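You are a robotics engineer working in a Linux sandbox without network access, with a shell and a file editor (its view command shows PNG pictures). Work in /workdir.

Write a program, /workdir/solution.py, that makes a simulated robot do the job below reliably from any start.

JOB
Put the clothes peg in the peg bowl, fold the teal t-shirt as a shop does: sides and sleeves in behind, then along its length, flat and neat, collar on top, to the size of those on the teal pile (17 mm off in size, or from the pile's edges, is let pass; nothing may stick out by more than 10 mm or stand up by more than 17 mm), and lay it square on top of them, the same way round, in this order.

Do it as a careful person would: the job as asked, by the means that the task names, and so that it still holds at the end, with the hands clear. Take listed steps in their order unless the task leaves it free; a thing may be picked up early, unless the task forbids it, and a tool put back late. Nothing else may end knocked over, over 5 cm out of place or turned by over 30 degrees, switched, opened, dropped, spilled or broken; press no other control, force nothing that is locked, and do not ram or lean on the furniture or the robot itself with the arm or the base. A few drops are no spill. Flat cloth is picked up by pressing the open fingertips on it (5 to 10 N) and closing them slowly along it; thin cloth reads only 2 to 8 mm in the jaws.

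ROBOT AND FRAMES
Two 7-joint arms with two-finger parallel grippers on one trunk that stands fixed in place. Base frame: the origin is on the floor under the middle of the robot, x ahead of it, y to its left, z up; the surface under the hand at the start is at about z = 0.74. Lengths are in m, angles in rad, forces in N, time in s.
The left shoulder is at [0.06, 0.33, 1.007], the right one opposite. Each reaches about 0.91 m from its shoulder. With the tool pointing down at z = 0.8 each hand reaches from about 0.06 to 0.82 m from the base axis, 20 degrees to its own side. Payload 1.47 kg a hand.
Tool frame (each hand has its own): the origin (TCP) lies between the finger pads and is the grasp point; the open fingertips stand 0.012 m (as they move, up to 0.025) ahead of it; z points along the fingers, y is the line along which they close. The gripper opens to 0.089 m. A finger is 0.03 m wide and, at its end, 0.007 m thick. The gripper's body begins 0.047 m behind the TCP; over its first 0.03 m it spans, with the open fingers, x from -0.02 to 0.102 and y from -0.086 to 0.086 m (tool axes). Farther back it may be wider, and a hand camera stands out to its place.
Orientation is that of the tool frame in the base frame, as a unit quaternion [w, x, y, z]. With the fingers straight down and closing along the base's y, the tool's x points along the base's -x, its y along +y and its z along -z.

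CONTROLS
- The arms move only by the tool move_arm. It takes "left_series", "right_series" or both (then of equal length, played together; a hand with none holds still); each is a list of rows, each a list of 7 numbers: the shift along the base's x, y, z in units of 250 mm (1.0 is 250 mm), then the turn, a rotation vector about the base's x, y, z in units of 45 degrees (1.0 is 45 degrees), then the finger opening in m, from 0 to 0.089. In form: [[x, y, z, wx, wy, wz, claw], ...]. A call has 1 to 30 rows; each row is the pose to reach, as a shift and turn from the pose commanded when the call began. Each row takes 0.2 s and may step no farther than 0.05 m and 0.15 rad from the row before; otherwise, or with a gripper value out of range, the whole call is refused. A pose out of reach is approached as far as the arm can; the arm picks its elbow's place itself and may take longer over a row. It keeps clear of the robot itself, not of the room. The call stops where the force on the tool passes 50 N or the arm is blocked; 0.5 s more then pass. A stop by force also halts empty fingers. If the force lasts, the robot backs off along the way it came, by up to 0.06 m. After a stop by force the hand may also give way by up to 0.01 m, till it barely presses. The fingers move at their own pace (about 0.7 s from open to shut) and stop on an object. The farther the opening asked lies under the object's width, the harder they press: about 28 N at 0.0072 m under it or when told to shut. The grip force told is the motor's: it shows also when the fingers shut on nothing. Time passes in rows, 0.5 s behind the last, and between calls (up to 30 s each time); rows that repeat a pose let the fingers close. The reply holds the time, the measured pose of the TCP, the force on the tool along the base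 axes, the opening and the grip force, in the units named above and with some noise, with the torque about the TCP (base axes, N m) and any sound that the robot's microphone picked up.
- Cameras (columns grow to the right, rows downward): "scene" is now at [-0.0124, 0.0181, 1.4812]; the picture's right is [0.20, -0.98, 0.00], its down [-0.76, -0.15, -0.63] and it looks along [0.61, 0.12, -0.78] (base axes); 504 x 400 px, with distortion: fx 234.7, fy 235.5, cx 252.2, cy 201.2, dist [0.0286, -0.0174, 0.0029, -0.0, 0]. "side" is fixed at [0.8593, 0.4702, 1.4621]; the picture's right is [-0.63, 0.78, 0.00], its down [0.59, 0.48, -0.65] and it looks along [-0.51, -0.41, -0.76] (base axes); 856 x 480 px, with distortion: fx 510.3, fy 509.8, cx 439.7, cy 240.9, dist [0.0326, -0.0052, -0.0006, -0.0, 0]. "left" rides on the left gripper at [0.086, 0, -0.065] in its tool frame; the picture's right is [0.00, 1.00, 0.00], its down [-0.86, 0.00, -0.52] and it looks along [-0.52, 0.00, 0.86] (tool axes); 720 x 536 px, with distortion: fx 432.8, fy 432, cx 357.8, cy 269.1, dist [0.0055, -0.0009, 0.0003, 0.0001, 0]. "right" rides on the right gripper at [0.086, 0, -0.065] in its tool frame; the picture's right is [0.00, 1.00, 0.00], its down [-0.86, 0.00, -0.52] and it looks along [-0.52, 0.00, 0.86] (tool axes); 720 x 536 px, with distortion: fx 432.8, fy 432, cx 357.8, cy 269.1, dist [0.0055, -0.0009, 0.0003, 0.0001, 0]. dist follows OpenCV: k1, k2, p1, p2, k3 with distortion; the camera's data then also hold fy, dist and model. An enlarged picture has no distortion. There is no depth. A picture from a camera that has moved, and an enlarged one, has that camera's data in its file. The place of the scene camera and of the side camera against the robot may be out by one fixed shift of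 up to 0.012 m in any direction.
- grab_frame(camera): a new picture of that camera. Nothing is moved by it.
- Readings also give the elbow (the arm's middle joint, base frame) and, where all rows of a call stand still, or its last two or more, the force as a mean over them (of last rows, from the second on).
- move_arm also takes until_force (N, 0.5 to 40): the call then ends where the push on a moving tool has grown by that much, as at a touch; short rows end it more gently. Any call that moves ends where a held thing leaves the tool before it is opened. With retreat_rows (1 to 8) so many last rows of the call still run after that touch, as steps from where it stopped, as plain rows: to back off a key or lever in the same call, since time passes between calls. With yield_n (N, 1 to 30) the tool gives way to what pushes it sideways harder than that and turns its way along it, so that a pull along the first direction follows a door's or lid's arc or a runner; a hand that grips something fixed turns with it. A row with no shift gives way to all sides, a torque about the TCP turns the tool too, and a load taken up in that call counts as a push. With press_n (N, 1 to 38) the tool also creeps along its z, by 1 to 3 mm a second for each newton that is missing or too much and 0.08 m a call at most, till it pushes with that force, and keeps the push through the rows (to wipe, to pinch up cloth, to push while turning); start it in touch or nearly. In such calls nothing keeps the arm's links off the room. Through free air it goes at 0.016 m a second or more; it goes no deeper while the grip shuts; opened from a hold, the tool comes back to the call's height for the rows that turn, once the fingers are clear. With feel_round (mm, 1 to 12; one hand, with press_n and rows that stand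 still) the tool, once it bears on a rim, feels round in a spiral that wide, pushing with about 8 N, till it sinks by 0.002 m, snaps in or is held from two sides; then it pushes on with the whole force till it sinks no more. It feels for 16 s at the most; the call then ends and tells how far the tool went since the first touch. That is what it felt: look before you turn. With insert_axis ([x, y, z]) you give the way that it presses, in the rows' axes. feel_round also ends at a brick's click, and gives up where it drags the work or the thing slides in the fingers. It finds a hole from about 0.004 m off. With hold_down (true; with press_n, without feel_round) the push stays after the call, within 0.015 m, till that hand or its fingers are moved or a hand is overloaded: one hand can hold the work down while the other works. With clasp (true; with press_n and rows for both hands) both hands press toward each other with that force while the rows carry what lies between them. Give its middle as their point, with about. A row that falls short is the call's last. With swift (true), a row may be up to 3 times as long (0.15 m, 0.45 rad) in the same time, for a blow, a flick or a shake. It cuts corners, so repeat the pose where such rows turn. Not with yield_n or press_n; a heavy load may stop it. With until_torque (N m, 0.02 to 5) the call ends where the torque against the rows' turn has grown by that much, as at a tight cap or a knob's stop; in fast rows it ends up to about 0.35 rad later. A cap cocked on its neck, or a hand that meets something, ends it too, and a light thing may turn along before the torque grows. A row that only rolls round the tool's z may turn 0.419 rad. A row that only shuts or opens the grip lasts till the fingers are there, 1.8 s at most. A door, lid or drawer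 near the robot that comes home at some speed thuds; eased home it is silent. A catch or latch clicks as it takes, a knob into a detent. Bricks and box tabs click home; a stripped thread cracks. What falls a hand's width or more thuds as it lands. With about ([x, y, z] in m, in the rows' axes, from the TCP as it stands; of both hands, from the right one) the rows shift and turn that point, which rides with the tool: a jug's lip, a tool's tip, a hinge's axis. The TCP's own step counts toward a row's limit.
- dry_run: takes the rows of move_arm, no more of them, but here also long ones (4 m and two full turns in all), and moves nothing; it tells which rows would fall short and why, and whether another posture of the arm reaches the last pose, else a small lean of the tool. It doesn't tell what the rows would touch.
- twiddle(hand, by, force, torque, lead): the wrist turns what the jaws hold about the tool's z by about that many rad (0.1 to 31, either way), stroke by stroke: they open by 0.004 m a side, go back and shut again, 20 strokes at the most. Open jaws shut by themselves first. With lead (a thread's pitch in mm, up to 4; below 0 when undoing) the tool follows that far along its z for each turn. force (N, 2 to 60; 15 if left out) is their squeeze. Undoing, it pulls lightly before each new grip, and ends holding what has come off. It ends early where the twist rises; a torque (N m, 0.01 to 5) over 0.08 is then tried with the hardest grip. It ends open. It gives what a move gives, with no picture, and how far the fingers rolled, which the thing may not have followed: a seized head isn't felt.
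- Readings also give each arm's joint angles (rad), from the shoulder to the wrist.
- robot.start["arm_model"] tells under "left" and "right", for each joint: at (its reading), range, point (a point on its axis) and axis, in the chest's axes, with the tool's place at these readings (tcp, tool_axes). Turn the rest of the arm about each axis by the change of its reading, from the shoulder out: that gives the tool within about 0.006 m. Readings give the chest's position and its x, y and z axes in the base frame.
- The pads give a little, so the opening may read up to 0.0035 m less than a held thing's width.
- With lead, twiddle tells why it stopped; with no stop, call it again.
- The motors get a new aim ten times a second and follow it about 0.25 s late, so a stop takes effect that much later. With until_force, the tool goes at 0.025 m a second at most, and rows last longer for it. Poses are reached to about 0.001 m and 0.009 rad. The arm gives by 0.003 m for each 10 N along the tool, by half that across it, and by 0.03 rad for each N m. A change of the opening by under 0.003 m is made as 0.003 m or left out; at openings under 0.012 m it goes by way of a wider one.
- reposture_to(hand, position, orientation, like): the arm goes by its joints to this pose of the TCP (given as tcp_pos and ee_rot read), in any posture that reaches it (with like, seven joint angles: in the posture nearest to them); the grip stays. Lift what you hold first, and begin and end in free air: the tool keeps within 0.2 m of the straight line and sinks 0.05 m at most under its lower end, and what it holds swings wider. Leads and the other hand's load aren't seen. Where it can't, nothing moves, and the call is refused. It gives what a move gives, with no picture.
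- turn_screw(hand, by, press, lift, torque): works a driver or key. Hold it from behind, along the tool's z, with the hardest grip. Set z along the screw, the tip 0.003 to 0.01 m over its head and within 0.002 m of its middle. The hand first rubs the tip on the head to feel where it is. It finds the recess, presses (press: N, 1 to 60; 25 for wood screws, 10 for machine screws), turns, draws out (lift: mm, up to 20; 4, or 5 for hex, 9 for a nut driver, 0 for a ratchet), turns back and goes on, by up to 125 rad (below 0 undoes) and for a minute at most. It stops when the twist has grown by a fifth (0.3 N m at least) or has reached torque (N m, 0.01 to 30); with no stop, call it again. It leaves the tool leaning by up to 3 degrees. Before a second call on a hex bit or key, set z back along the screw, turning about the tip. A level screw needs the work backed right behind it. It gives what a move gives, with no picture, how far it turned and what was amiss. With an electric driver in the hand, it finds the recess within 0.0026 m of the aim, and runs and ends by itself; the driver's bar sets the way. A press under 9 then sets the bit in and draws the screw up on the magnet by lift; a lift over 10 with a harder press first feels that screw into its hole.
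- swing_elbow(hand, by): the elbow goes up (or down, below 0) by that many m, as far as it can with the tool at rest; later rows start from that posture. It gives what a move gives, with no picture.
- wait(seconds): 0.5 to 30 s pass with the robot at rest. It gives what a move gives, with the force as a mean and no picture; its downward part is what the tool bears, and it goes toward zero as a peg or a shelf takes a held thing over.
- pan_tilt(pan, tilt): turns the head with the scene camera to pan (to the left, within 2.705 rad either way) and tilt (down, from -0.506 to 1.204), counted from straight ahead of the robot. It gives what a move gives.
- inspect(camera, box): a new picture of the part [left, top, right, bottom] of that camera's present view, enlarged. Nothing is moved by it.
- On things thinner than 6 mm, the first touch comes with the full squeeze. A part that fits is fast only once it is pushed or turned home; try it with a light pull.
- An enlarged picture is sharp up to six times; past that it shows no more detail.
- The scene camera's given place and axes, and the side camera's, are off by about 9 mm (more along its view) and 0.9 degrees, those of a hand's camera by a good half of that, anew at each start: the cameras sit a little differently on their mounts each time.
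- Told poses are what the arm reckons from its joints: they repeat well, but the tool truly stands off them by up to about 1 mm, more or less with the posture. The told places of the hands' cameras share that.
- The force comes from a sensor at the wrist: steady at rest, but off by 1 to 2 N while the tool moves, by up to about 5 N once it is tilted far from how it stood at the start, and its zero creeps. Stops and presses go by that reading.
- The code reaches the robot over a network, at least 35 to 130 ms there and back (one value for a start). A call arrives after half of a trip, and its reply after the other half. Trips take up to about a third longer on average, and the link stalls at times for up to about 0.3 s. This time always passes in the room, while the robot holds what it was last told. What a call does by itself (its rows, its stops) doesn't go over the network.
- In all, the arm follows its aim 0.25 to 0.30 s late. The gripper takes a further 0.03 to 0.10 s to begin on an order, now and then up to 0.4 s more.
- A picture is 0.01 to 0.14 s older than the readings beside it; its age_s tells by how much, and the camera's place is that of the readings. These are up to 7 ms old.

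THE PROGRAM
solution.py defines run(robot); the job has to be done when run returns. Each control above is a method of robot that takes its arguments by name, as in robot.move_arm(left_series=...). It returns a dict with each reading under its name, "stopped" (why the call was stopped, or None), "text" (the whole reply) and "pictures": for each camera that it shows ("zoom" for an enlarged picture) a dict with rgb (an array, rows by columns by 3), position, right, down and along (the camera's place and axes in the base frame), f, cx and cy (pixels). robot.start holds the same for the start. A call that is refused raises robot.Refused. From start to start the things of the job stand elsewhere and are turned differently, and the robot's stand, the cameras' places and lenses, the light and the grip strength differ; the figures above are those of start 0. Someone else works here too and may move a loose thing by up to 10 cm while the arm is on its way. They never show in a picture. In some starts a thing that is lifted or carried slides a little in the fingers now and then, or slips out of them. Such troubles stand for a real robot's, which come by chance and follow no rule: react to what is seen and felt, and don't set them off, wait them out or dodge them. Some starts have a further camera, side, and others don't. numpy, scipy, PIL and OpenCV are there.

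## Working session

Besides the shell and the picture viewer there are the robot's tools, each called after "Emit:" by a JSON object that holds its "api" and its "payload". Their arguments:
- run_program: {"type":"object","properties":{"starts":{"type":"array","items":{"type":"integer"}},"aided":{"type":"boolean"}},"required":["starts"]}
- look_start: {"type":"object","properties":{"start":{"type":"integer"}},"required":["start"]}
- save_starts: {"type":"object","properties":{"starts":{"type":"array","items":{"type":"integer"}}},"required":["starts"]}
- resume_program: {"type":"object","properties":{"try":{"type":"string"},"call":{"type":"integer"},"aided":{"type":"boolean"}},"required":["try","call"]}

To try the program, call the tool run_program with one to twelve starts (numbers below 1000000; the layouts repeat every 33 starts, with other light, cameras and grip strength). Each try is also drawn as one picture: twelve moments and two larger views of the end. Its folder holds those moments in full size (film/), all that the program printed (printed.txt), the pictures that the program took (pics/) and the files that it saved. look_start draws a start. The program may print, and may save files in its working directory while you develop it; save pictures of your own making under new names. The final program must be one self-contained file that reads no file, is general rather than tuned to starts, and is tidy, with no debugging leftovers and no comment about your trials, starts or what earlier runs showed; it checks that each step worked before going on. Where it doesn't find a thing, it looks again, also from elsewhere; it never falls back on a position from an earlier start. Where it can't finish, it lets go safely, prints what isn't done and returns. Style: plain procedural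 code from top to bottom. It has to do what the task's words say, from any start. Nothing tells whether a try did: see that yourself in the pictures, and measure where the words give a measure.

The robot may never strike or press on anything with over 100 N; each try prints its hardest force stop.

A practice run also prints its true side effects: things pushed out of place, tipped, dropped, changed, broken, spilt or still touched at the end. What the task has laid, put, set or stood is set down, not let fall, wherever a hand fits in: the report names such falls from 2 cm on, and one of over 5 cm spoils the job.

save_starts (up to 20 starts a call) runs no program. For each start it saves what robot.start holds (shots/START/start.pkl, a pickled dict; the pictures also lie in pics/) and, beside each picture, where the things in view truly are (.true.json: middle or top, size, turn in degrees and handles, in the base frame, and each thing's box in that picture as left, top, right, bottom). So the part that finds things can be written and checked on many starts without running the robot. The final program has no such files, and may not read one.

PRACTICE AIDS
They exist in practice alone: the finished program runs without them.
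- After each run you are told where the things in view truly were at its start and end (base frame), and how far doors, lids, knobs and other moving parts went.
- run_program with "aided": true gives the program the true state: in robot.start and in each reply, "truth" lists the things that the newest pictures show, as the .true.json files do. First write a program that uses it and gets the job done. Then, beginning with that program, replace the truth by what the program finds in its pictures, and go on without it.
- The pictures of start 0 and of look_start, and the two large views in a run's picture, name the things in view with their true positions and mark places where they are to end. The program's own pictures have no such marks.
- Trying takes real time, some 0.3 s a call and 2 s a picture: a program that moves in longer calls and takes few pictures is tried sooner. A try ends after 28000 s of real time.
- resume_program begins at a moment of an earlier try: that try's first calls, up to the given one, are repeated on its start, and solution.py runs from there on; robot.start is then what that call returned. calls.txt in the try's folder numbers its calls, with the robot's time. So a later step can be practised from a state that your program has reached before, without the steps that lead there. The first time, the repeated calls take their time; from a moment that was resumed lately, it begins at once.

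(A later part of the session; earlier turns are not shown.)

```bash
cd /workdir; cat src/a_base.py src/b_see.py
```

```text
"""Put the clothes peg in its bowl, fold the teal t-shirt and lay it on the pile.

Lengths are in metres, angles in degrees. A heading is a direction on the table, counted from +x toward +y.
"""
from itertools import product
from types import SimpleNamespace

import cv2
import numpy as np
from scipy import ndimage
from scipy.optimize import least_squares
from scipy.spatial import cKDTree
from scipy.spatial.transform import Rotation

HANDS = ("left", "right")
SIDE = {"left": 1, "right": -1}
SHOULDER = {hand: np.array([0.06, 0.33 * SIDE[hand], 1.007]) for hand in HANDS}
WRIST_AT = 0.247                            # wrist behind the TCP
WRIST_NEAR = (0.20, 0.26)                   # its least distance from the other and from its own shoulder
WRIST_FAR = 0.628                           # its greatest distance from its own shoulder
GRIPPER_CORNERS = [(x, y * side, -0.075) for x, y in ((-0.025, 0.055), (0.105, 0.03)) for side in (1, -1)]
CAMERA_AT = np.array([0.086, 0.0, -0.065])  # hand camera in the tool frame
CAMERA_PITCH = 31.2
TIP = 0.024                                 # fingertips ahead of the TCP, jaws near shut
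OPEN = 0.089
TABLE_Z = 0.74
UP = np.array([0.0, 0.0, 1.0])
NO_CLOTH = np.zeros((0, 2))

PILE_HEIGHT, BOWL_HEIGHT, BOWL_RADIUS = 0.042, 0.044, 0.063
# The left half of the spread shirt as (along from the hem, across), with its sleeve and without.
SHIRT_SHAPE = [(0, 0.155), (0.255, 0.155), (0.24, 0.195), (0.33, 0.24), (0.395, 0.135), (0.435, 0.05)]
BODY_SHAPE = [(0, 0.155), (0.37, 0.15), (0.395, 0.135), (0.435, 0.05)]
NECK_SHAPE = (0, 0.03, 0.05, 0.062, 0.09), (-0.009, -0.007, 0, -0.012, -0.026)  # its top edge, from the middle out
HEM_WIDTH = 0.305
HALF_WIDTH, HEM_HALF_WIDTH, TOP_LENGTH = 0.085, 0.080, 0.203  # of the folds on the table; they ease out on the pile
ATTEMPTS, ROUNDS = 5, 16                    # at the whole fold, and at spreading the shirt within one

ME = SimpleNamespace(robot=None, now=None, claw=None, mount={}, wood={}, table=None, bowl=None, pile=None, home=None)


class Unfinished(Exception):
    """A step of the job that could not be done."""


# ---------------------------------------------------------------- geometry

def toward(heading):
    return np.stack([np.cos(np.radians(heading)), np.sin(np.radians(heading))], -1)


def level(heading):
    return np.stack([np.cos(np.radians(heading)), np.sin(np.radians(heading)), np.zeros_like(heading)], -1)


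def heading_of(vector):
    return float(np.degrees(np.arctan2(vector[1], vector[0])))


def wrap(angle, period=360):
    return (angle + period / 2) % period - period / 2


def length(vector):
    return np.linalg.norm(vector, axis=-1)


def at(xy, height):
    """The point that high above the table."""
    return np.insert(np.asarray(xy, float)[..., :2], 2, TABLE_Z + height, axis=-1)


def to_world(frame, points):
    """Frames are (x, y, heading); their own axes run along the heading and to its left."""
    axes = np.array([toward(frame[2]), toward(frame[2] + 90)])
    return np.asarray(points) @ axes + frame[:2]


def to_frame(frame, points):
    axes = np.array([toward(frame[2]), toward(frame[2] + 90)])
    return (np.asarray(points)[..., :2] - frame[:2]) @ axes.T


def spin(angle):
    return Rotation.from_rotvec(np.radians(angle)[..., None] * UP)


def swing(heading, angle):
    """The turn that swings hanging fingertips toward a heading."""
    return Rotation.from_rotvec(np.radians(angle)[..., None] * level(heading - 90))


def down(yaw, pitch=0.0):
    """Fingers down, closing across yaw, with the camera on that side and the tips swung toward it."""
    return swing(yaw, pitch) * spin(yaw) * Rotation.from_euler("x", 180, degrees=True)


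# ---------------------------------------------------------------- arms

def other(hand):
    return HANDS[hand == "left"]


def bearing(hand, point):
    return heading_of(np.asarray(point)[:2] - SHOULDER[hand][:2])


def distance(hand, point):
    return length(np.asarray(point)[..., :2] - SHOULDER[hand][:2])


def wrist_span(hand, tip, turn):
    """How far the arm has to stretch from shoulder to wrist, for one turn of the tool or many."""
    axis = turn.apply(UP)
    arm = tip - (WRIST_AT + TIP) * axis - SHOULDER[hand]
    along = np.sum(arm * axis, -1)
    return np.hypot(along, length(arm - along[..., None] * axis) - 0.076)


def leeway(points):
    """How far points are from the pile and the bowl, seen from above."""
    if ME.pile is None:
        return np.ones(points.shape[:-1])
    return np.minimum(outside(ME.pile, points) - 0.005, length(points[..., :2] - ME.bowl) - BOWL_RADIUS)


def faults(hand, tip, turns):
    """For each turn of the tool: by how much the arm falls short, or wrist and gripper lack room."""
    wrists = tip - (WRIST_AT + TIP) * turns.apply(UP)
    lacks = [wrist_span(hand, tip, turns) - WRIST_FAR]
    lacks += [2 * (WRIST_NEAR[side == hand] - length(wrists - SHOULDER[side])) for side in HANDS]
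    for corner in GRIPPER_CORNERS:
        points = tip + turns.apply(corner)
        lacks.append(3 * (TABLE_Z + 0.008 + BOWL_HEIGHT * (leeway(points) < 0.025) - points[:, 2]))
    return np.maximum(lacks, 0).sum(0)


def leaned(hand, tip, turn):
    """The tool's turn, leaned as little as lets the arm reach there with wrist and gripper clear of everything."""
    angles, offsets = np.mgrid[0:101:2, 0:360:15].reshape(2, -1)
    turns = swing(bearing(hand, tip) + offsets, angles) * turn
    cost = 3500 * faults(hand, tip, turns) + angles * (1 + 0.5 * np.abs(np.sin(np.radians(offsets))))
    return turns[int(cost.argmin())]


def easy_yaw(hand, point, yaw):
    """Of the two yaws with the same closing line, the one with the camera away from the shoulder."""
    heading = bearing(hand, point)
    return heading + wrap(yaw - heading, 180)


def command(name, **arguments):
    reply = getattr(ME.robot, name)(**arguments)
    if "left_tcp_pos" in reply:
        ME.now = reply
    return reply


def turn_of(hand):
    w, x, y, z = ME.now[hand + "_ee_rot"]
    return Rotation.from_quat([x, y, z, w])


def tip_of(hand):
    return np.array(ME.now[hand + "_tcp_pos"]) + TIP * turn_of(hand).apply(UP)


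def force_on(hand):
    return np.array(ME.now[hand + "_contact_force"])


def jaws(hand):
    return ME.now[hand + "_grip_width"]


def pose(tip=None, turn=None, claw=None):
    """A way point of the fingertips; what is left out stays as it was."""
    return tip, turn, claw


def rows_for(ways, step, turn_step):
    """Cut each hand's way points into equally many rows of (TCP, turn, opening)."""
    last = {hand: (tip_of(hand), turn_of(hand), ME.claw[hand]) for hand in ways}
    rows = {hand: [] for hand in ways}
    for index in range(max(map(len, ways.values()))):
        goal, count = {}, 1
        for hand, way in ways.items():
            given = way[min(index, len(way) - 1)]
            goal[hand] = [old if new is None else new for old, new in zip(last[hand], given)]
            angle = (goal[hand][1] * last[hand][1].inv()).magnitude()
            shift = length(goal[hand][0] - last[hand][0]) + TIP * angle
            count = max(count, int(np.ceil(shift / step)), int(np.ceil(angle / turn_step)))
        for hand in ways:
            (tip0, turn0, _), (tip1, turn1, claw) = last[hand], goal[hand]
            rotation = (turn1 * turn0.inv()).as_rotvec()
            for part in np.arange(1, count + 1) / count:
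                turn = Rotation.from_rotvec(rotation * part) * turn0
                rows[hand].append((tip0 + (tip1 - tip0) * part - TIP * turn.apply(UP), turn, claw))
        last = goal
    return rows


def move(ways, step=0.042, **options):
    """Run the fingertips of one or both hands through way points. True if they all arrive."""
    rows = rows_for(ways, step, 0.38 if options.get("swift") else 0.135)
    for first in range(0, len(next(iter(rows.values()))), 30):
        series = {}
        for hand in ways:
            origin, back = np.array(ME.now[hand + "_tcp_pos"]), turn_of(hand).inv()
            part = rows[hand][first:first + 30]
            series[hand + "_series"] = [
                [*map(float, (tcp - origin) / 0.25), *map(float, (turn * back).as_rotvec() / (np.pi / 4)), float(claw)]
                for tcp, turn, claw in part]
            ME.claw[hand] = part[-1][2]
        reply = command("move_arm", **series, **options)
        if reply["stopped"] or "out of reach" in reply["text"]:
            return False
    return True


def travel(hand, tip, turn):
    """Go through free air to a pose, arriving with the elbow up and all joints far from their ends."""
    sign, heading = -SIDE[hand], bearing(hand, tip)
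    roll = wrap(heading - heading_of((swing(heading, -lean_of(turn, heading)) * turn).apply([1, 0, 0])))
    like = [sign * np.radians(heading), 0.0, 0.0, 1.4, 0.0, 1.4, sign * np.radians(roll)]
    x, y, z, w = map(float, turn.as_quat())
    try:
        reply = command("reposture_to", hand=hand, position=[*map(float, tip - TIP * turn.apply(UP))],
                        orientation=[w, x, y, z], like=[*map(float, like)])
        if not reply["stopped"]:
            return True
    except ME.robot.Refused:
        pass
    return move({hand: [pose(tip, turn)]})


def lean_of(turn, heading):
    axis = turn.apply(UP)
    return np.degrees(np.arctan2(axis[:2] @ toward(heading), -axis[2]))


def parking(hand):
    return np.array([0.22, 0.60 * SIDE[hand]])


def park(hand):
    """Stand a hand beside the robot, out of the way and out of the head's view."""
    travel(hand, at(parking(hand), 0.27), down(45 * SIDE[hand]))


# ---------------------------------------------------------------- pictures

def picture(camera):
    """A new picture, with a hand camera's place corrected for how it sits on its mount."""
    return remounted(camera, ME.robot.grab_frame(camera=camera)["pictures"][camera], ME.mount.get(camera, np.zeros(6)))


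def remounted(camera, told, error):
    axes = np.array([told["right"], told["down"], told["along"]])
    lens = np.array([[told["f"], 0, told["cx"]], [0, told.get("fy", told["f"]), told["cy"]], [0, 0, 1]])
    return SimpleNamespace(camera=camera, told=told, rgb=told["rgb"], lens=lens,
                           dist=np.array(told.get("dist", np.zeros(5)), float),
                           place=np.array(told["position"]) + error[:3] @ axes,
                           axes=Rotation.from_rotvec(error[3:]).as_matrix().T @ axes)


def project(view, points):
    local = (np.asarray(points) - view.place) @ view.axes.T
    depth = np.maximum(local[..., 2], 1e-3)
    x, y = np.clip(local[..., 0] / depth, -1.6, 1.6), np.clip(local[..., 1] / depth, -1.6, 1.6)
    k1, k2, p1, p2, k3 = view.dist
    r2 = x * x + y * y
    gain = 1 + r2 * (k1 + r2 * (k2 + r2 * k3))
    bent = np.stack([x * gain + 2 * p1 * x * y + p2 * (r2 + 2 * x * x),
                     y * gain + 2 * p2 * x * y + p1 * (r2 + 2 * y * y)], -1)
    return bent * np.diag(view.lens)[:2] + view.lens[:2, 2]


def rays(view, pixels):
    flat = cv2.undistortPoints(np.asarray(pixels, float).reshape(-1, 1, 2), view.lens, view.dist).reshape(-1, 2)
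    return np.column_stack([flat, np.ones(len(flat))]) @ view.axes


def on_level(view, pixels, height):
    """Where pixels lie on a level that high above the table."""
    ray = rays(view, pixels)
    return (view.place + ray * (TABLE_Z + height - view.place[2]) / ray[:, 2:])[:, :2]


def look(hand, spot, yaw=None, height=0.48):
    """A picture from above a spot, the hand camera looking straight down if the arm reaches that."""
    yaw = bearing(hand, spot) if yaw is None else yaw
    heading = bearing(hand, spot)
    for slant in range(0, 50, 4):
        turn = swing(heading, slant) * down(yaw, CAMERA_PITCH)
        camera = at(spot, 0) - height * swing(heading, slant).apply(-UP)
        tip = camera + turn.apply(TIP * UP - CAMERA_AT)
        if wrist_span(hand, tip, turn) <= WRIST_FAR:
            break
    travel(hand, tip, turn)
    if ME.claw[hand] < OPEN:
        move({hand: [pose(claw=OPEN)]})
    return picture(hand)


def begin(robot):
    ME.robot, ME.now, ME.mount, ME.wood, ME.pile, ME.home = robot, robot.start, {}, {}, None, None
    ME.claw = {hand: jaws(hand) for hand in HANDS}


# ---------------------------------------------------------------- seeing

def tints(view):
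    """Per pixel: how much greener, bluer and brighter than the table's wood it is, as logarithms."""
    logs = np.log(cv2.GaussianBlur(view.rgb.astype(np.float32), (0, 0), 0.7) + 6)
    tint = np.dstack([logs[..., 1] - logs[..., 0], logs[..., 2] - logs[..., 0], logs.mean(2)])
    pixels = np.mgrid[:tint.shape[1]:6, :tint.shape[0]:6].reshape(2, -1).T
    ahead = pixels[length(on_level(view, pixels, 0) - [0.65, 0.15]) < 0.45]
    warm = tint[ahead[:, 1], ahead[:, 0]]
    warm = warm[(warm[:, 1] < -0.08) & (warm[:, 1] < warm[:, 0] - 0.07) & (warm[:, 2] > 3.9)]
    if len(warm) > 300:
        warm = warm[warm[:, 1] < np.percentile(warm[:, 1], 30) + 0.12]
        ME.wood[view.camera] = np.median(warm[warm[:, 2] >= np.percentile(warm[:, 2], 35)], axis=0)
    return tint - ME.wood.get(view.camera, np.float32([-0.15, -0.38, 5.0]))


def unhidden(view):
    """The pixels that a hand camera's own open fingers leave free, or all pixels of the head camera."""
    rows, columns = np.indices(view.rgb.shape[:2])
    if view.camera not in HANDS:
        return rows >= 0
    x, y = (columns - view.lens[0, 2]) / view.lens[0, 0], (rows - view.lens[1, 2]) / view.lens[1, 1]
    return (y < 0.17) | (np.abs(x) < 0.39) | (np.abs(x) > 0.68 + 0.6 * (y - 0.17))


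def plan_view(view, middle, reach, cell, height=0.0):
    """The picture as a square map round a spot: tints, and which cells show teal cloth, white, or anything."""
    steps = np.arange(-reach, reach, cell)
    points = np.stack(np.meshgrid(middle[0] + steps, middle[1] + steps, [TABLE_Z + height], indexing="ij"), -1)[:, :, 0]
    pixels = project(view, points).astype(np.float32)
    tint = cv2.remap(tints(view), pixels, None, cv2.INTER_LINEAR)
    seen = cv2.remap(unhidden(view).astype(np.float32), pixels, None, cv2.INTER_LINEAR) > 0.99
    green, blue, bright = np.moveaxis(tint, 2, 0)
    return SimpleNamespace(xy=points[..., :2], cell=cell, seen=seen, green=green, blue=blue, bright=bright,
                           teal=seen & (green > 0.47) & (blue > 0.6),
                           white=seen & (green > 0.05) & (green <= 0.47) & (blue > 0.2) & (bright > -0.5),
                           wood=seen & (np.abs(green) < 0.09) & (np.abs(blue) < 0.2) & (bright > -0.6))


def disc(radius):
    return cv2.getStructuringElement(cv2.MORPH_ELLIPSE, (2 * int(round(radius)) + 1,) * 2)


def opened(mask, radius):
    return cv2.morphologyEx(mask.astype(np.uint8), cv2.MORPH_OPEN, disc(radius)) > 0


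def closed(mask, radius):
    return cv2.morphologyEx(mask.astype(np.uint8), cv2.MORPH_CLOSE, disc(radius)) > 0


def grown(mask, radius):
    return cv2.dilate(mask.astype(np.uint8), disc(radius)) > 0


def blobs(mask, cell, least):
    """The connected parts of a mask with at least that area, largest first."""
    count, labels, stats, _ = cv2.connectedComponentsWithStats(mask.astype(np.uint8))
    order = sorted(range(1, count), key=lambda label: -stats[label, cv2.CC_STAT_AREA])
    return [labels == label for label in order if stats[label, cv2.CC_STAT_AREA] * cell ** 2 >= least]


def border(chart, blob):
    cells = max(cv2.findContours(blob.astype(np.uint8), cv2.RETR_EXTERNAL, cv2.CHAIN_APPROX_NONE)[0], key=len)[:, 0]
    return chart.xy[cells[:, 1], cells[:, 0]]


def box(frame, size):
    return SimpleNamespace(frame=np.array(frame, float), size=np.array(size, float))


def outside(area, points):
    """How far points lie outside a box; below zero inside it."""
    over = np.abs(to_frame(area.frame, points)) - area.size / 2
    return length(np.maximum(over, 0)) + np.minimum(over.max(-1), 0)


def smallest_box(points, heading):
    """The least rectangle round points, with the one of its four headings that is nearest to the given one."""
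    angle = cv2.minAreaRect(np.float32(points * 1000))[2]
    frame = np.array([0, 0, heading + wrap(angle - heading, 90)])
    local = to_frame(frame, points)
    return box([*to_world(frame, (local.max(0) + local.min(0)) / 2), frame[2]], np.ptp(local, axis=0))


def find_table(chart):
    """The table top as a box, each of its edges set where the wood's colour breaks off most sharply."""
    tops = blobs(opened(ndimage.binary_fill_holes(closed(chart.wood, 2)), 0.05 / chart.cell), chart.cell, 0.2)
    if not tops:
        return None
    table = smallest_box(chart.xy[tops[0]], 0)
    unlike = np.minimum(np.abs(chart.green) + np.abs(chart.blue) + 0.5 * np.abs(chart.bright), 0.5) + ~chart.seen
    local, ends = to_frame(table.frame, chart.xy), np.zeros((2, 2))
    for axis, (index, side) in product((0, 1), enumerate((-1, 1))):
        steps = np.arange(table.size[axis] / 2 - 0.2, table.size[axis] / 2 + 0.05, chart.cell)
        lanes = np.abs(local[..., 1 - axis]) < 0.35 * table.size[1 - axis]
        profile = np.array([np.median(unlike[lanes & (np.abs(side * local[..., axis] - step) < chart.cell)]) for step in steps])
        rise = np.nan_to_num(profile[4:] - profile[:-4], nan=0.5)
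        ends[axis, index] = side * steps[4 + np.argmax(rise > 0.8 * min(rise.max(), 0.3))]
    return box([*to_world(table.frame, ends.mean(1)), table.frame[2]], np.ptp(ends, axis=1))


def find_bowl(chart, table):
    """The middle of a reddish ring of the bowl's size round a pale patch; a part of it may be hidden."""
    steps = np.arange(-int(0.07 / chart.cell), int(0.07 / chart.cell) + 1) * chart.cell
    radius = np.hypot(*np.meshgrid(steps, steps))

    def mean_in(shape, values):
        return cv2.filter2D(np.float32(values * chart.seen), -1, np.float32(shape / shape.sum()))

    red = np.clip(-chart.green / 0.25, 0, 1)
    pale = mean_in(radius < BOWL_RADIUS - 0.01, np.clip(chart.blue / 0.25, 0, 1) * (chart.green < 0.4))
    ring = mean_in(np.abs(radius - BOWL_RADIUS + 0.003) < 0.003, red) - mean_in(radius < BOWL_RADIUS - 0.01, red)
    score = ring * pale * (outside(table, chart.xy) < 0)
    return chart.xy.reshape(-1, 2)[score.argmax()] if score.max() > 0.12 else None


def find_print(chart, table):
    """The points of the largest white patch that is set in teal cloth."""
    for blob in blobs(opened(chart.white & (outside(table, chart.xy) < 0), 0.004 / chart.cell), chart.cell, 0.0015):
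        around = grown(blob, 0.016 / chart.cell) & ~grown(blob, 0.008 / chart.cell)
        if chart.teal[around].mean() > 0.55 and blob.sum() * chart.cell ** 2 < 0.008:
            return chart.xy[blob]
    return None


def pegness(chart):
    """How much darker and yellower than the wood round it each cell is."""
    score = np.where(chart.seen, -chart.blue - 0.6 * chart.bright, 0).astype(np.float32)
    weight = chart.wood.astype(np.float32)
    sigma = 0.025 / chart.cell
    usual = cv2.GaussianBlur(score * weight, (0, 0), sigma) / (cv2.GaussianBlur(weight, (0, 0), sigma) + 1e-3)
    return score - usual


def find_peg(chart, table, bowl, misses=()):
    """A slim dark bar of a peg's size on the bare table, as a box; spots that proved empty are left out."""
    bare = (outside(table, chart.xy) < -0.006) & chart.seen
    for spot in (bowl, *misses):
        bare &= length(chart.xy - spot) > 0.066
    bare &= ~grown(chart.green > 0.25, 0.004 / chart.cell)
    score = np.where(bare, pegness(chart), 0)
    best, peg = 0, None
    for blob in blobs(closed(score > 0.16, 0.004 / chart.cell), chart.cell, 0.0003):
        points = chart.xy[blob]
        spread, axes = np.linalg.eigh(np.cov(points.T))
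        wide, long = np.sqrt(12 * spread)
        worth = np.mean(score[blob] + np.maximum(-chart.blue[blob], 0)) * np.exp(
            -((long - 0.075) / 0.025) ** 2 - ((wide - 0.02) / 0.015) ** 2)
        if worth > max(best, 0.04):
            best, peg = worth, box([*points.mean(0), heading_of(axes[:, 1])], [long, wide])
    return peg
```

```bash
cd /workdir; cat src/c_calib.py src/d_cloth.py
```

```text
# ---------------------------------------------------------------- camera mounts

def ray_gaps(first, second, pixels1, pixels2):
    """By how much the rays through paired pixels miss each other at a likely height above the table."""
    gap, lower = (on_level(first, pixels1, height) - on_level(second, pixels2, height) for height in (0.03, 0.005))
    slope = np.column_stack([gap - lower, np.full(len(gap), 0.0003)])
    gap = np.column_stack([gap, np.zeros(len(gap))])
    return gap - slope * (np.sum(gap * slope, 1) / np.sum(slope ** 2, 1))[:, None]


def landmarks(view):
    """Distinct spots in a hand camera's picture that lie on or near the table."""
    grey = np.log(view.rgb.astype(np.float32).mean(2) + 10)
    grey = np.uint8(np.clip(128 + 250 * (grey - cv2.GaussianBlur(grey, (0, 0), 12)), 0, 255))
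    spots, looks = cv2.SIFT_create(2500, contrastThreshold=0.025).detectAndCompute(grey, np.uint8(unhidden(view)))
    return np.array([spot.pt for spot in spots]), looks


def mount_error(views):
    """The shift and turn of a hand camera on its mount that make its pictures agree with each other."""
    found, pairs = [landmarks(view) for view in views], []
    for i in range(len(views)):
        for j in range(i):
            matches = [(a.queryIdx, a.trainIdx) for a, b in cv2.BFMatcher().knnMatch(found[i][1], found[j][1], k=2)
                       if a.distance < 0.8 * b.distance]
            if matches:
                pixels = [found[k][0][index] for k, index in zip((i, j), np.transpose(matches))]
                near = length(on_level(views[i], pixels[0], 0.02) - on_level(views[j], pixels[1], 0.02)) < 0.05
                if near.any():
                    pairs.append((i, j, pixels[0][near], pixels[1][near]))
    if sum(len(pair[2]) for pair in pairs) < 30:
        return None

    def gaps(error):
        fixed = [remounted(view.camera, view.told, error) for view in views]
        return np.vstack([ray_gaps(fixed[i], fixed[j], a, b) for i, j, a, b in pairs])

    error, usual = np.zeros(6), np.repeat([0.004, 0.007], 3)
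    for scale in (0.008, 0.004, 0.002, 0.001, 0.0007, 0.0007):
        weights = 1 / (1 + (length(gaps(error)) / scale) ** 2)
        error = least_squares(lambda e: np.append(gaps(e) * weights[:, None], 0.001 * e / usual), error, x_scale=usual).x
    return error if (weights > 0.5).sum() >= 20 and np.all(np.abs(error) < 4 * usual) else None


# ---------------------------------------------------------------- seeing the shirt

def behind_pile(view, chart):
    """The cells of a map that the pile covers in this picture."""
    drop = view.place[2] - TABLE_Z
    return np.any([outside(ME.pile, chart.xy + (view.place[:2] - chart.xy) * height / drop) < 0.014
                   for height in (0, PILE_HEIGHT)], axis=0)


def shirt_in(chart, near):
    """The patch of teal cloth, with its print, that lies nearest to a spot."""
    cloth = ndimage.binary_fill_holes(closed(chart.teal | (opened(chart.white, 3) & grown(chart.teal, 4)), 1))
    cloth |= chart.white & ndimage.binary_fill_holes(closed(chart.teal, 0.03 / chart.cell))
    parts = blobs(opened(cloth, 0.003 / chart.cell), chart.cell, 0.004)
    return min(parts, key=lambda blob: np.percentile(length(chart.xy[blob] - near), 10)) if parts else None


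def rough_shirt():
    """The shirt's middle as the head camera shows it, or None."""
    for hand in HANDS:
        clear_way(hand)
    for _ in head_views():
        view = picture("scene")
        chart = plan_view(view, ME.table.frame[:2], 0.85, 0.004, 0.015)
        chart.teal &= (outside(ME.table, chart.xy) < 0.01) & (outside(ME.pile, chart.xy) > 0.035)
        parts = blobs(opened(chart.teal, 2), chart.cell, 0.006)
        if parts:
            return chart.xy[parts[0]].mean(0)
    return None


def see_shirt(hand, near, yaw=None, height=0.5, thickness=0.004, whole=True):
    """A map of the shirt from as many pictures as it takes to show all of it, or None."""
    chart, spot = None, near
    for _ in range(4):
        view = look(hand, spot, yaw, height)
        new = plan_view(view, near, 0.6, 0.0015, thickness)
        new.teal &= ~behind_pile(view, new)
        new.white &= outside(ME.table, new.xy) < -0.012
        if chart is not None:
            for name in ("teal", "white", "bright", "seen"):
                setattr(new, name, np.where(chart.seen, getattr(chart, name), getattr(new, name)))
        chart = new
        chart.cloth = shirt_in(chart, near)
        if chart.cloth is None:
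            return None
        cut = blobs(grown(chart.cloth, 4) & ~chart.seen, chart.cell, 0)
        if not cut or not whole:
            break
        spot = chart.xy[cut[0]].mean(0)
    chart.outline = border(chart, chart.cloth)
    chart.points = chart.xy[chart.cloth]
    return chart


def extreme(outline, heading, near=None, within=0.06):
    """The outline's point that lies farthest along a heading, of all or of those round a spot."""
    if near is not None:
        gaps = length(outline - near)
        outline = outline[gaps < max(within, gaps.min() + 0.02)]
    depth = outline @ toward(heading)
    return outline[(depth > depth.max() - 0.002) & (length(outline - outline[depth.argmax()]) < 0.02)].mean(0)


def inward_at(shirt, tip, radius=0.04):
    return heading_of(shirt.points[length(shirt.points - tip) < radius].mean(0) - tip)


def inside_shape(half, points, margin=0.0):
    """How deep points lie inside a symmetric shape given by its left half, less a margin."""
    corners = np.array(half + [(along, -across) for along, across in half[::-1]], np.float32) * 1000
    flat = np.reshape(points, (-1, 2)) * 1000
    depth = [cv2.pointPolygonTest(corners, (float(u), float(v)), True) for u, v in flat]
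    return np.reshape(depth, np.shape(points)[:-1]) / 1000 - margin


def find_hem(shirt, expected):
    """A free hem, as a square end of the right width: a frame from its middle into the shirt, or None."""
    best, hem = 0.022, None
    for heading in expected + np.arange(-20, 21, 10):
        corners = [extreme(shirt.outline, heading + 135 * side) for side in (1, -1)]
        width = length(corners[0] - corners[1])
        frame = np.array([*np.mean(corners, 0), wrap(heading_of(corners[0] - corners[1]) - 90)])
        local = to_frame(frame, shirt.outline)
        along, across = local[local[:, 0] < 0.13].T
        misfit = np.minimum(np.abs(along), np.abs(np.abs(across) - width / 2)).mean() + 0.12 * abs(width - HEM_WIDTH)
        if misfit < best and abs(wrap(frame[2] - expected)) < 30:
            best, hem = misfit, frame
    note("hem", hem, best)
    return hem


def hem_corner(shirt, hem, side):
    return extreme(shirt.outline, hem[2] + 135 * side, to_world(hem, [0, side * HEM_WIDTH / 2]))


def unevenness(shirt, frame):
    """The area by which the cloth differs from a flat shirt in that frame; hem and sleeves may be turned in a little."""
    local, cloth = to_frame(frame, shirt.xy[::4, ::4]), shirt.cloth[::4, ::4]
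    near = length(local - [0.22, 0]) < 0.42
    missing = (inside_shape(BODY_SHAPE, local[near], 0.012) > 0) & ~cloth[near] & (local[near, 0] > 0.045)
    extra = (inside_shape(SHIRT_SHAPE, local[near], -0.02) < 0) & cloth[near]
    return (missing.sum() + extra.sum()) * (4 * shirt.cell) ** 2


def wrinkles(shirt, frame):
    """How strongly the shading varies over the lower half of a spread shirt."""
    ripple = cv2.GaussianBlur(shirt.bright, (0, 0), 1.3) - cv2.GaussianBlur(shirt.bright, (0, 0), 6)
    core = ~grown(~shirt.cloth, 9) & (to_frame(frame, shirt.xy)[..., 0] < 0.25)
    return np.sqrt(np.mean(ripple[core] ** 2))


def true_axis(shirt, hem):
    """The frame of a flat shirt, set by the middle of its collar and by the middle between its sides."""
    local = to_frame(hem, shirt.outline)
    low = [0.1, np.mean([edge_at(local, 1, along) - edge_at(local, -1, along) for along in (0.06, 0.1, 0.14)]) / 2]
    across = np.arange(-0.16, 0.16, 0.002)
    top = np.array([edge_at(local[:, ::-1], 1, spot, 0.002) for spot in across])
    crown, fits = across[top > top.max() - 0.02][[0, -1]].mean(), []
    for middle, scale in product(crown + np.arange(-0.025, 0.025, 0.001), (0.8, 0.9, 1)):
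        near = np.abs(across - middle) < 0.085
        rest = top[near] - np.interp(np.abs(across[near] - middle) / scale, *NECK_SHAPE)
        line = np.polyfit(across[near] - middle, rest, 1)
        misfit = np.abs(rest - np.polyval(line, across[near] - middle)).mean()
        fits.append((misfit + 0.01 * abs(middle - crown), line[1], middle))
    misfit, *neck = min(fits)
    heading = hem[2] + heading_of(np.subtract(neck, low))
    note("neck", np.array(neck), misfit, heading - hem[2])
    return np.array([*(to_world(hem, neck) - SHIRT_SHAPE[-1][0] * toward(heading)), heading])


def edge_at(local, side, along, within=0.015):
    """How far an outline, given in a frame, stands out to one side at that place along the frame."""
    across = side * local[np.abs(local[:, 0] - along) < within, 1]
    return across.max() if len(across) else 0.0


# ---------------------------------------------------------------- choosing places

def clearance(points):
    """How far points on the table are from the pile, the bowl and the table's edge; an overlap counts threefold."""
    gap = leeway(points)
    return np.minimum(np.minimum(gap, 3 * gap), -outside(ME.table, points))


def best_place(footprint, reaches, headings, near=None):
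    """The cost and the frame in which a footprint lies clearest and the hands get to their points with least strain.

    The footprint has rows (along, across, margin), reaches have (hand, along, across, easy distance).
    If it is to be slid there from a frame near by, the way has to be clear too.
    """
    spots = np.mgrid[0.1:0.95:0.01, -0.7:1.0:0.01].reshape(2, -1).T
    best, footprint = (np.inf, near), np.array(footprint)
    for heading in headings:
        turned = np.array([0, 0, heading])
        spans = np.array([distance(hand, spots + to_world(turned, point)) for hand, *point, _ in reaches])
        nearest = np.array([np.minimum(*(distance(hand, spots + to_world(turned, point)) for hand in HANDS))
                            for _, *point, _ in reaches])
        strain = np.maximum(spans - np.array([reach[3] for reach in reaches])[:, None], 0.28 - nearest)
        tried, strain = spots[strain.max(0) < 0.25], strain[:, strain.max(0) < 0.25]
        if not len(tried):
            continue
        points = tried[:, None] + to_world(turned, footprint[:, :2])
        cost = np.exp(strain / 0.03).sum(0) + np.exp((footprint[:, 2] - clearance(points)).max(1) / 0.008)
        if near is not None:
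            cost += 2 * length(tried - near[:2]) + 0.003 * abs(wrap(heading - near[2]))
            for part in (0.25, 0.5, 0.75):
                on_way = points + part * (near[:2] - tried[:, None])
                cost += np.exp((footprint[:, 2] - 0.03 - leeway(on_way)).max(1) / 0.006)
        if cost.min() < best[0]:
            best = cost.min(), np.array([*tried[cost.argmin()], heading])
    return best


def oblong(back, front, half, margin):
    return [(along, across, margin) for along in np.linspace(back, front, 8) for across in np.linspace(-half, half, 6)]


# ---------------------------------------------------------------- handling cloth

class Slipped(Exception):
    """The cloth is not in a hand that should hold it."""


def holds(hand):
    return ME.claw[hand] == 0 and 0.0012 < jaws(hand) < 0.02


def need_hold(*hands):
    if not all(holds(hand) for hand in hands):
        raise Slipped


def pinch_stance(hand, spot, inward, width):
    """The closing direction nearest to the one wished, and the tool's turn, with which the hand gets at a spot.

    Both fingertips have to stand on the table, so the tool may lean only across that direction.
    """
    veer, flip, lean = np.mgrid[-90:91:10, -90:91:180, -45:61:3].reshape(3, -1)
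    closing = inward + veer
    turns = down(closing + flip, lean)
    sides = [spot + toward(closing) * along + toward(closing + 90) * across
             for along in (0.04, 0.02 - width - 0.025) for across in (-0.016, 0.016)]
    cramp = np.maximum(0.008 - leeway(np.array(sides)), 0).max(0)
    backward = np.maximum(np.abs(wrap(closing + flip - bearing(hand, spot))) - 100, 0)
    cost = 3500 * (faults(hand, at(spot, 0.003), turns) + 2 * cramp) + np.abs(veer) + 0.6 * np.abs(lean) + 0.1 * backward
    return closing[cost.argmin()], turns[int(cost.argmin())]


def pinch(hand, edge, inward, bite=0.02, width=0.04, press=5, height=0.0, turn=None):
    """Set one fingertip on the cloth, that far in from its edge, and shut the other against it.

    Leaning fingertips touch with their heels, so they are set that much farther on.
    """
    spot, closing = edge + 0.008 * toward(inward), inward
    if turn is None:
        spots = spot + np.arange(0, 0.031, 0.003)[:, None] * toward(inward)
        spot = spots[np.minimum(leeway(spots) - 0.024, -outside(ME.table, spots) - 0.012).clip(max=0).argmax()]
        closing, turn = pinch_stance(hand, spot, inward, width)
        slant = turn.apply(UP)[:2]
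        spot = spot + 0.009 * slant / max(length(slant), 0.25)
    tip = at(spot, height + 0.009) + level(closing) * (bite - 0.008 - width / 2)
    turn = leaned(hand, tip, turn)
    travel(hand, tip + 0.11 * UP, turn)
    if not move({hand: [pose(tip + 0.05 * UP, turn, width), pose(tip + 0.008 * UP)]}):
        return False
    if press > 3:
        move({hand: [pose(at(tip, -0.008))]}, step=0.01, until_force=3.5)
        tip = tip_of(hand)
    shutting = [pose(tip + level(closing) * (width - max(gap, 0.004)) / 2, claw=gap) for gap in np.linspace(width, 0, 5)[1:]]
    move({hand: [pose(tip)] * 3 + shutting}, press_n=press)
    return holds(hand)


def pinch_firmly(hand, edge, inward, bite=0.018, least=0.0019, **grip):
    """Pinch, and pinch again farther in till enough cloth is in the jaws."""
    for deeper in (0, 0.005, 0.012, 0.022):
        if pinch(hand, edge + deeper / 2 * toward(inward), inward, bite + deeper / 2, **grip) and jaws(hand) > least:
            return
        let_go({hand: inward + 180})
    raise Slipped


def yaw_of(hand):
    """The heading of the hand's camera side, were its fingers swung straight down."""
    axis = turn_of(hand).apply(UP)
    return heading_of((swing(heading_of(axis), -lean_of(turn_of(hand), heading_of(axis))) * turn_of(hand)).apply([1, 0, 0]))


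def reaching(hand, xy, height, turn=None, claw=None):
    """A way point with the tool turned as given, or in line with the arm, and leaned as reach asks."""
    tip = at(xy, height)
    turn = leaned(hand, tip, down(bearing(hand, tip)) if turn is None else turn)
    short = max(wrist_span(hand, tip, turn) - WRIST_FAR - 0.012, 0)
    return pose(tip - short * level(bearing(hand, tip)), turn, claw)


def pair_ways(frame, span, path, turns=None):
    """Way points for both hands side by side, from rows of (along, height, tilt of the tips ahead)."""
    ways = {}
    for hand in HANDS:
        spots = [to_world(frame, [along, SIDE[hand] * span / 2]) for along, _, _ in path]
        turn = turns[hand] if turns else down(bearing(hand, spots[-1]))
        ways[hand] = [reaching(hand, spot, height, swing(frame[2], tilt) * turn)
                      for spot, (_, height, tilt) in zip(spots, path)]
    return ways


def carry_pair(frame, span, path, turns, step=0.03):
    """Carry the cloth in both hands along a path, or straight to its end if the arms stop on the way."""
    if not move(pair_ways(frame, span, path, turns), step):
        need_hold(*HANDS)
        move(pair_ways(frame, span, path[-1:], turns), step)
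    need_hold(*HANDS)


def let_go(headings, claw=0.03):
    """Open on the spot and draw the fingers off the cloth, each hand toward its heading."""
    ways = {}
    for hand, heading in headings.items():
        tip, turn, away = tip_of(hand), turn_of(hand), level(heading)
        clear = tip + 0.015 * away - 0.04 * turn.apply(UP)
        ways[hand] = [pose(point, leaned(hand, point, turn), claw) for point in
                      (tip + 0.005 * (away + UP), tip + 0.009 * (away + UP), clear, clear + 0.07 * UP)]
    move(ways, step=0.025)
```

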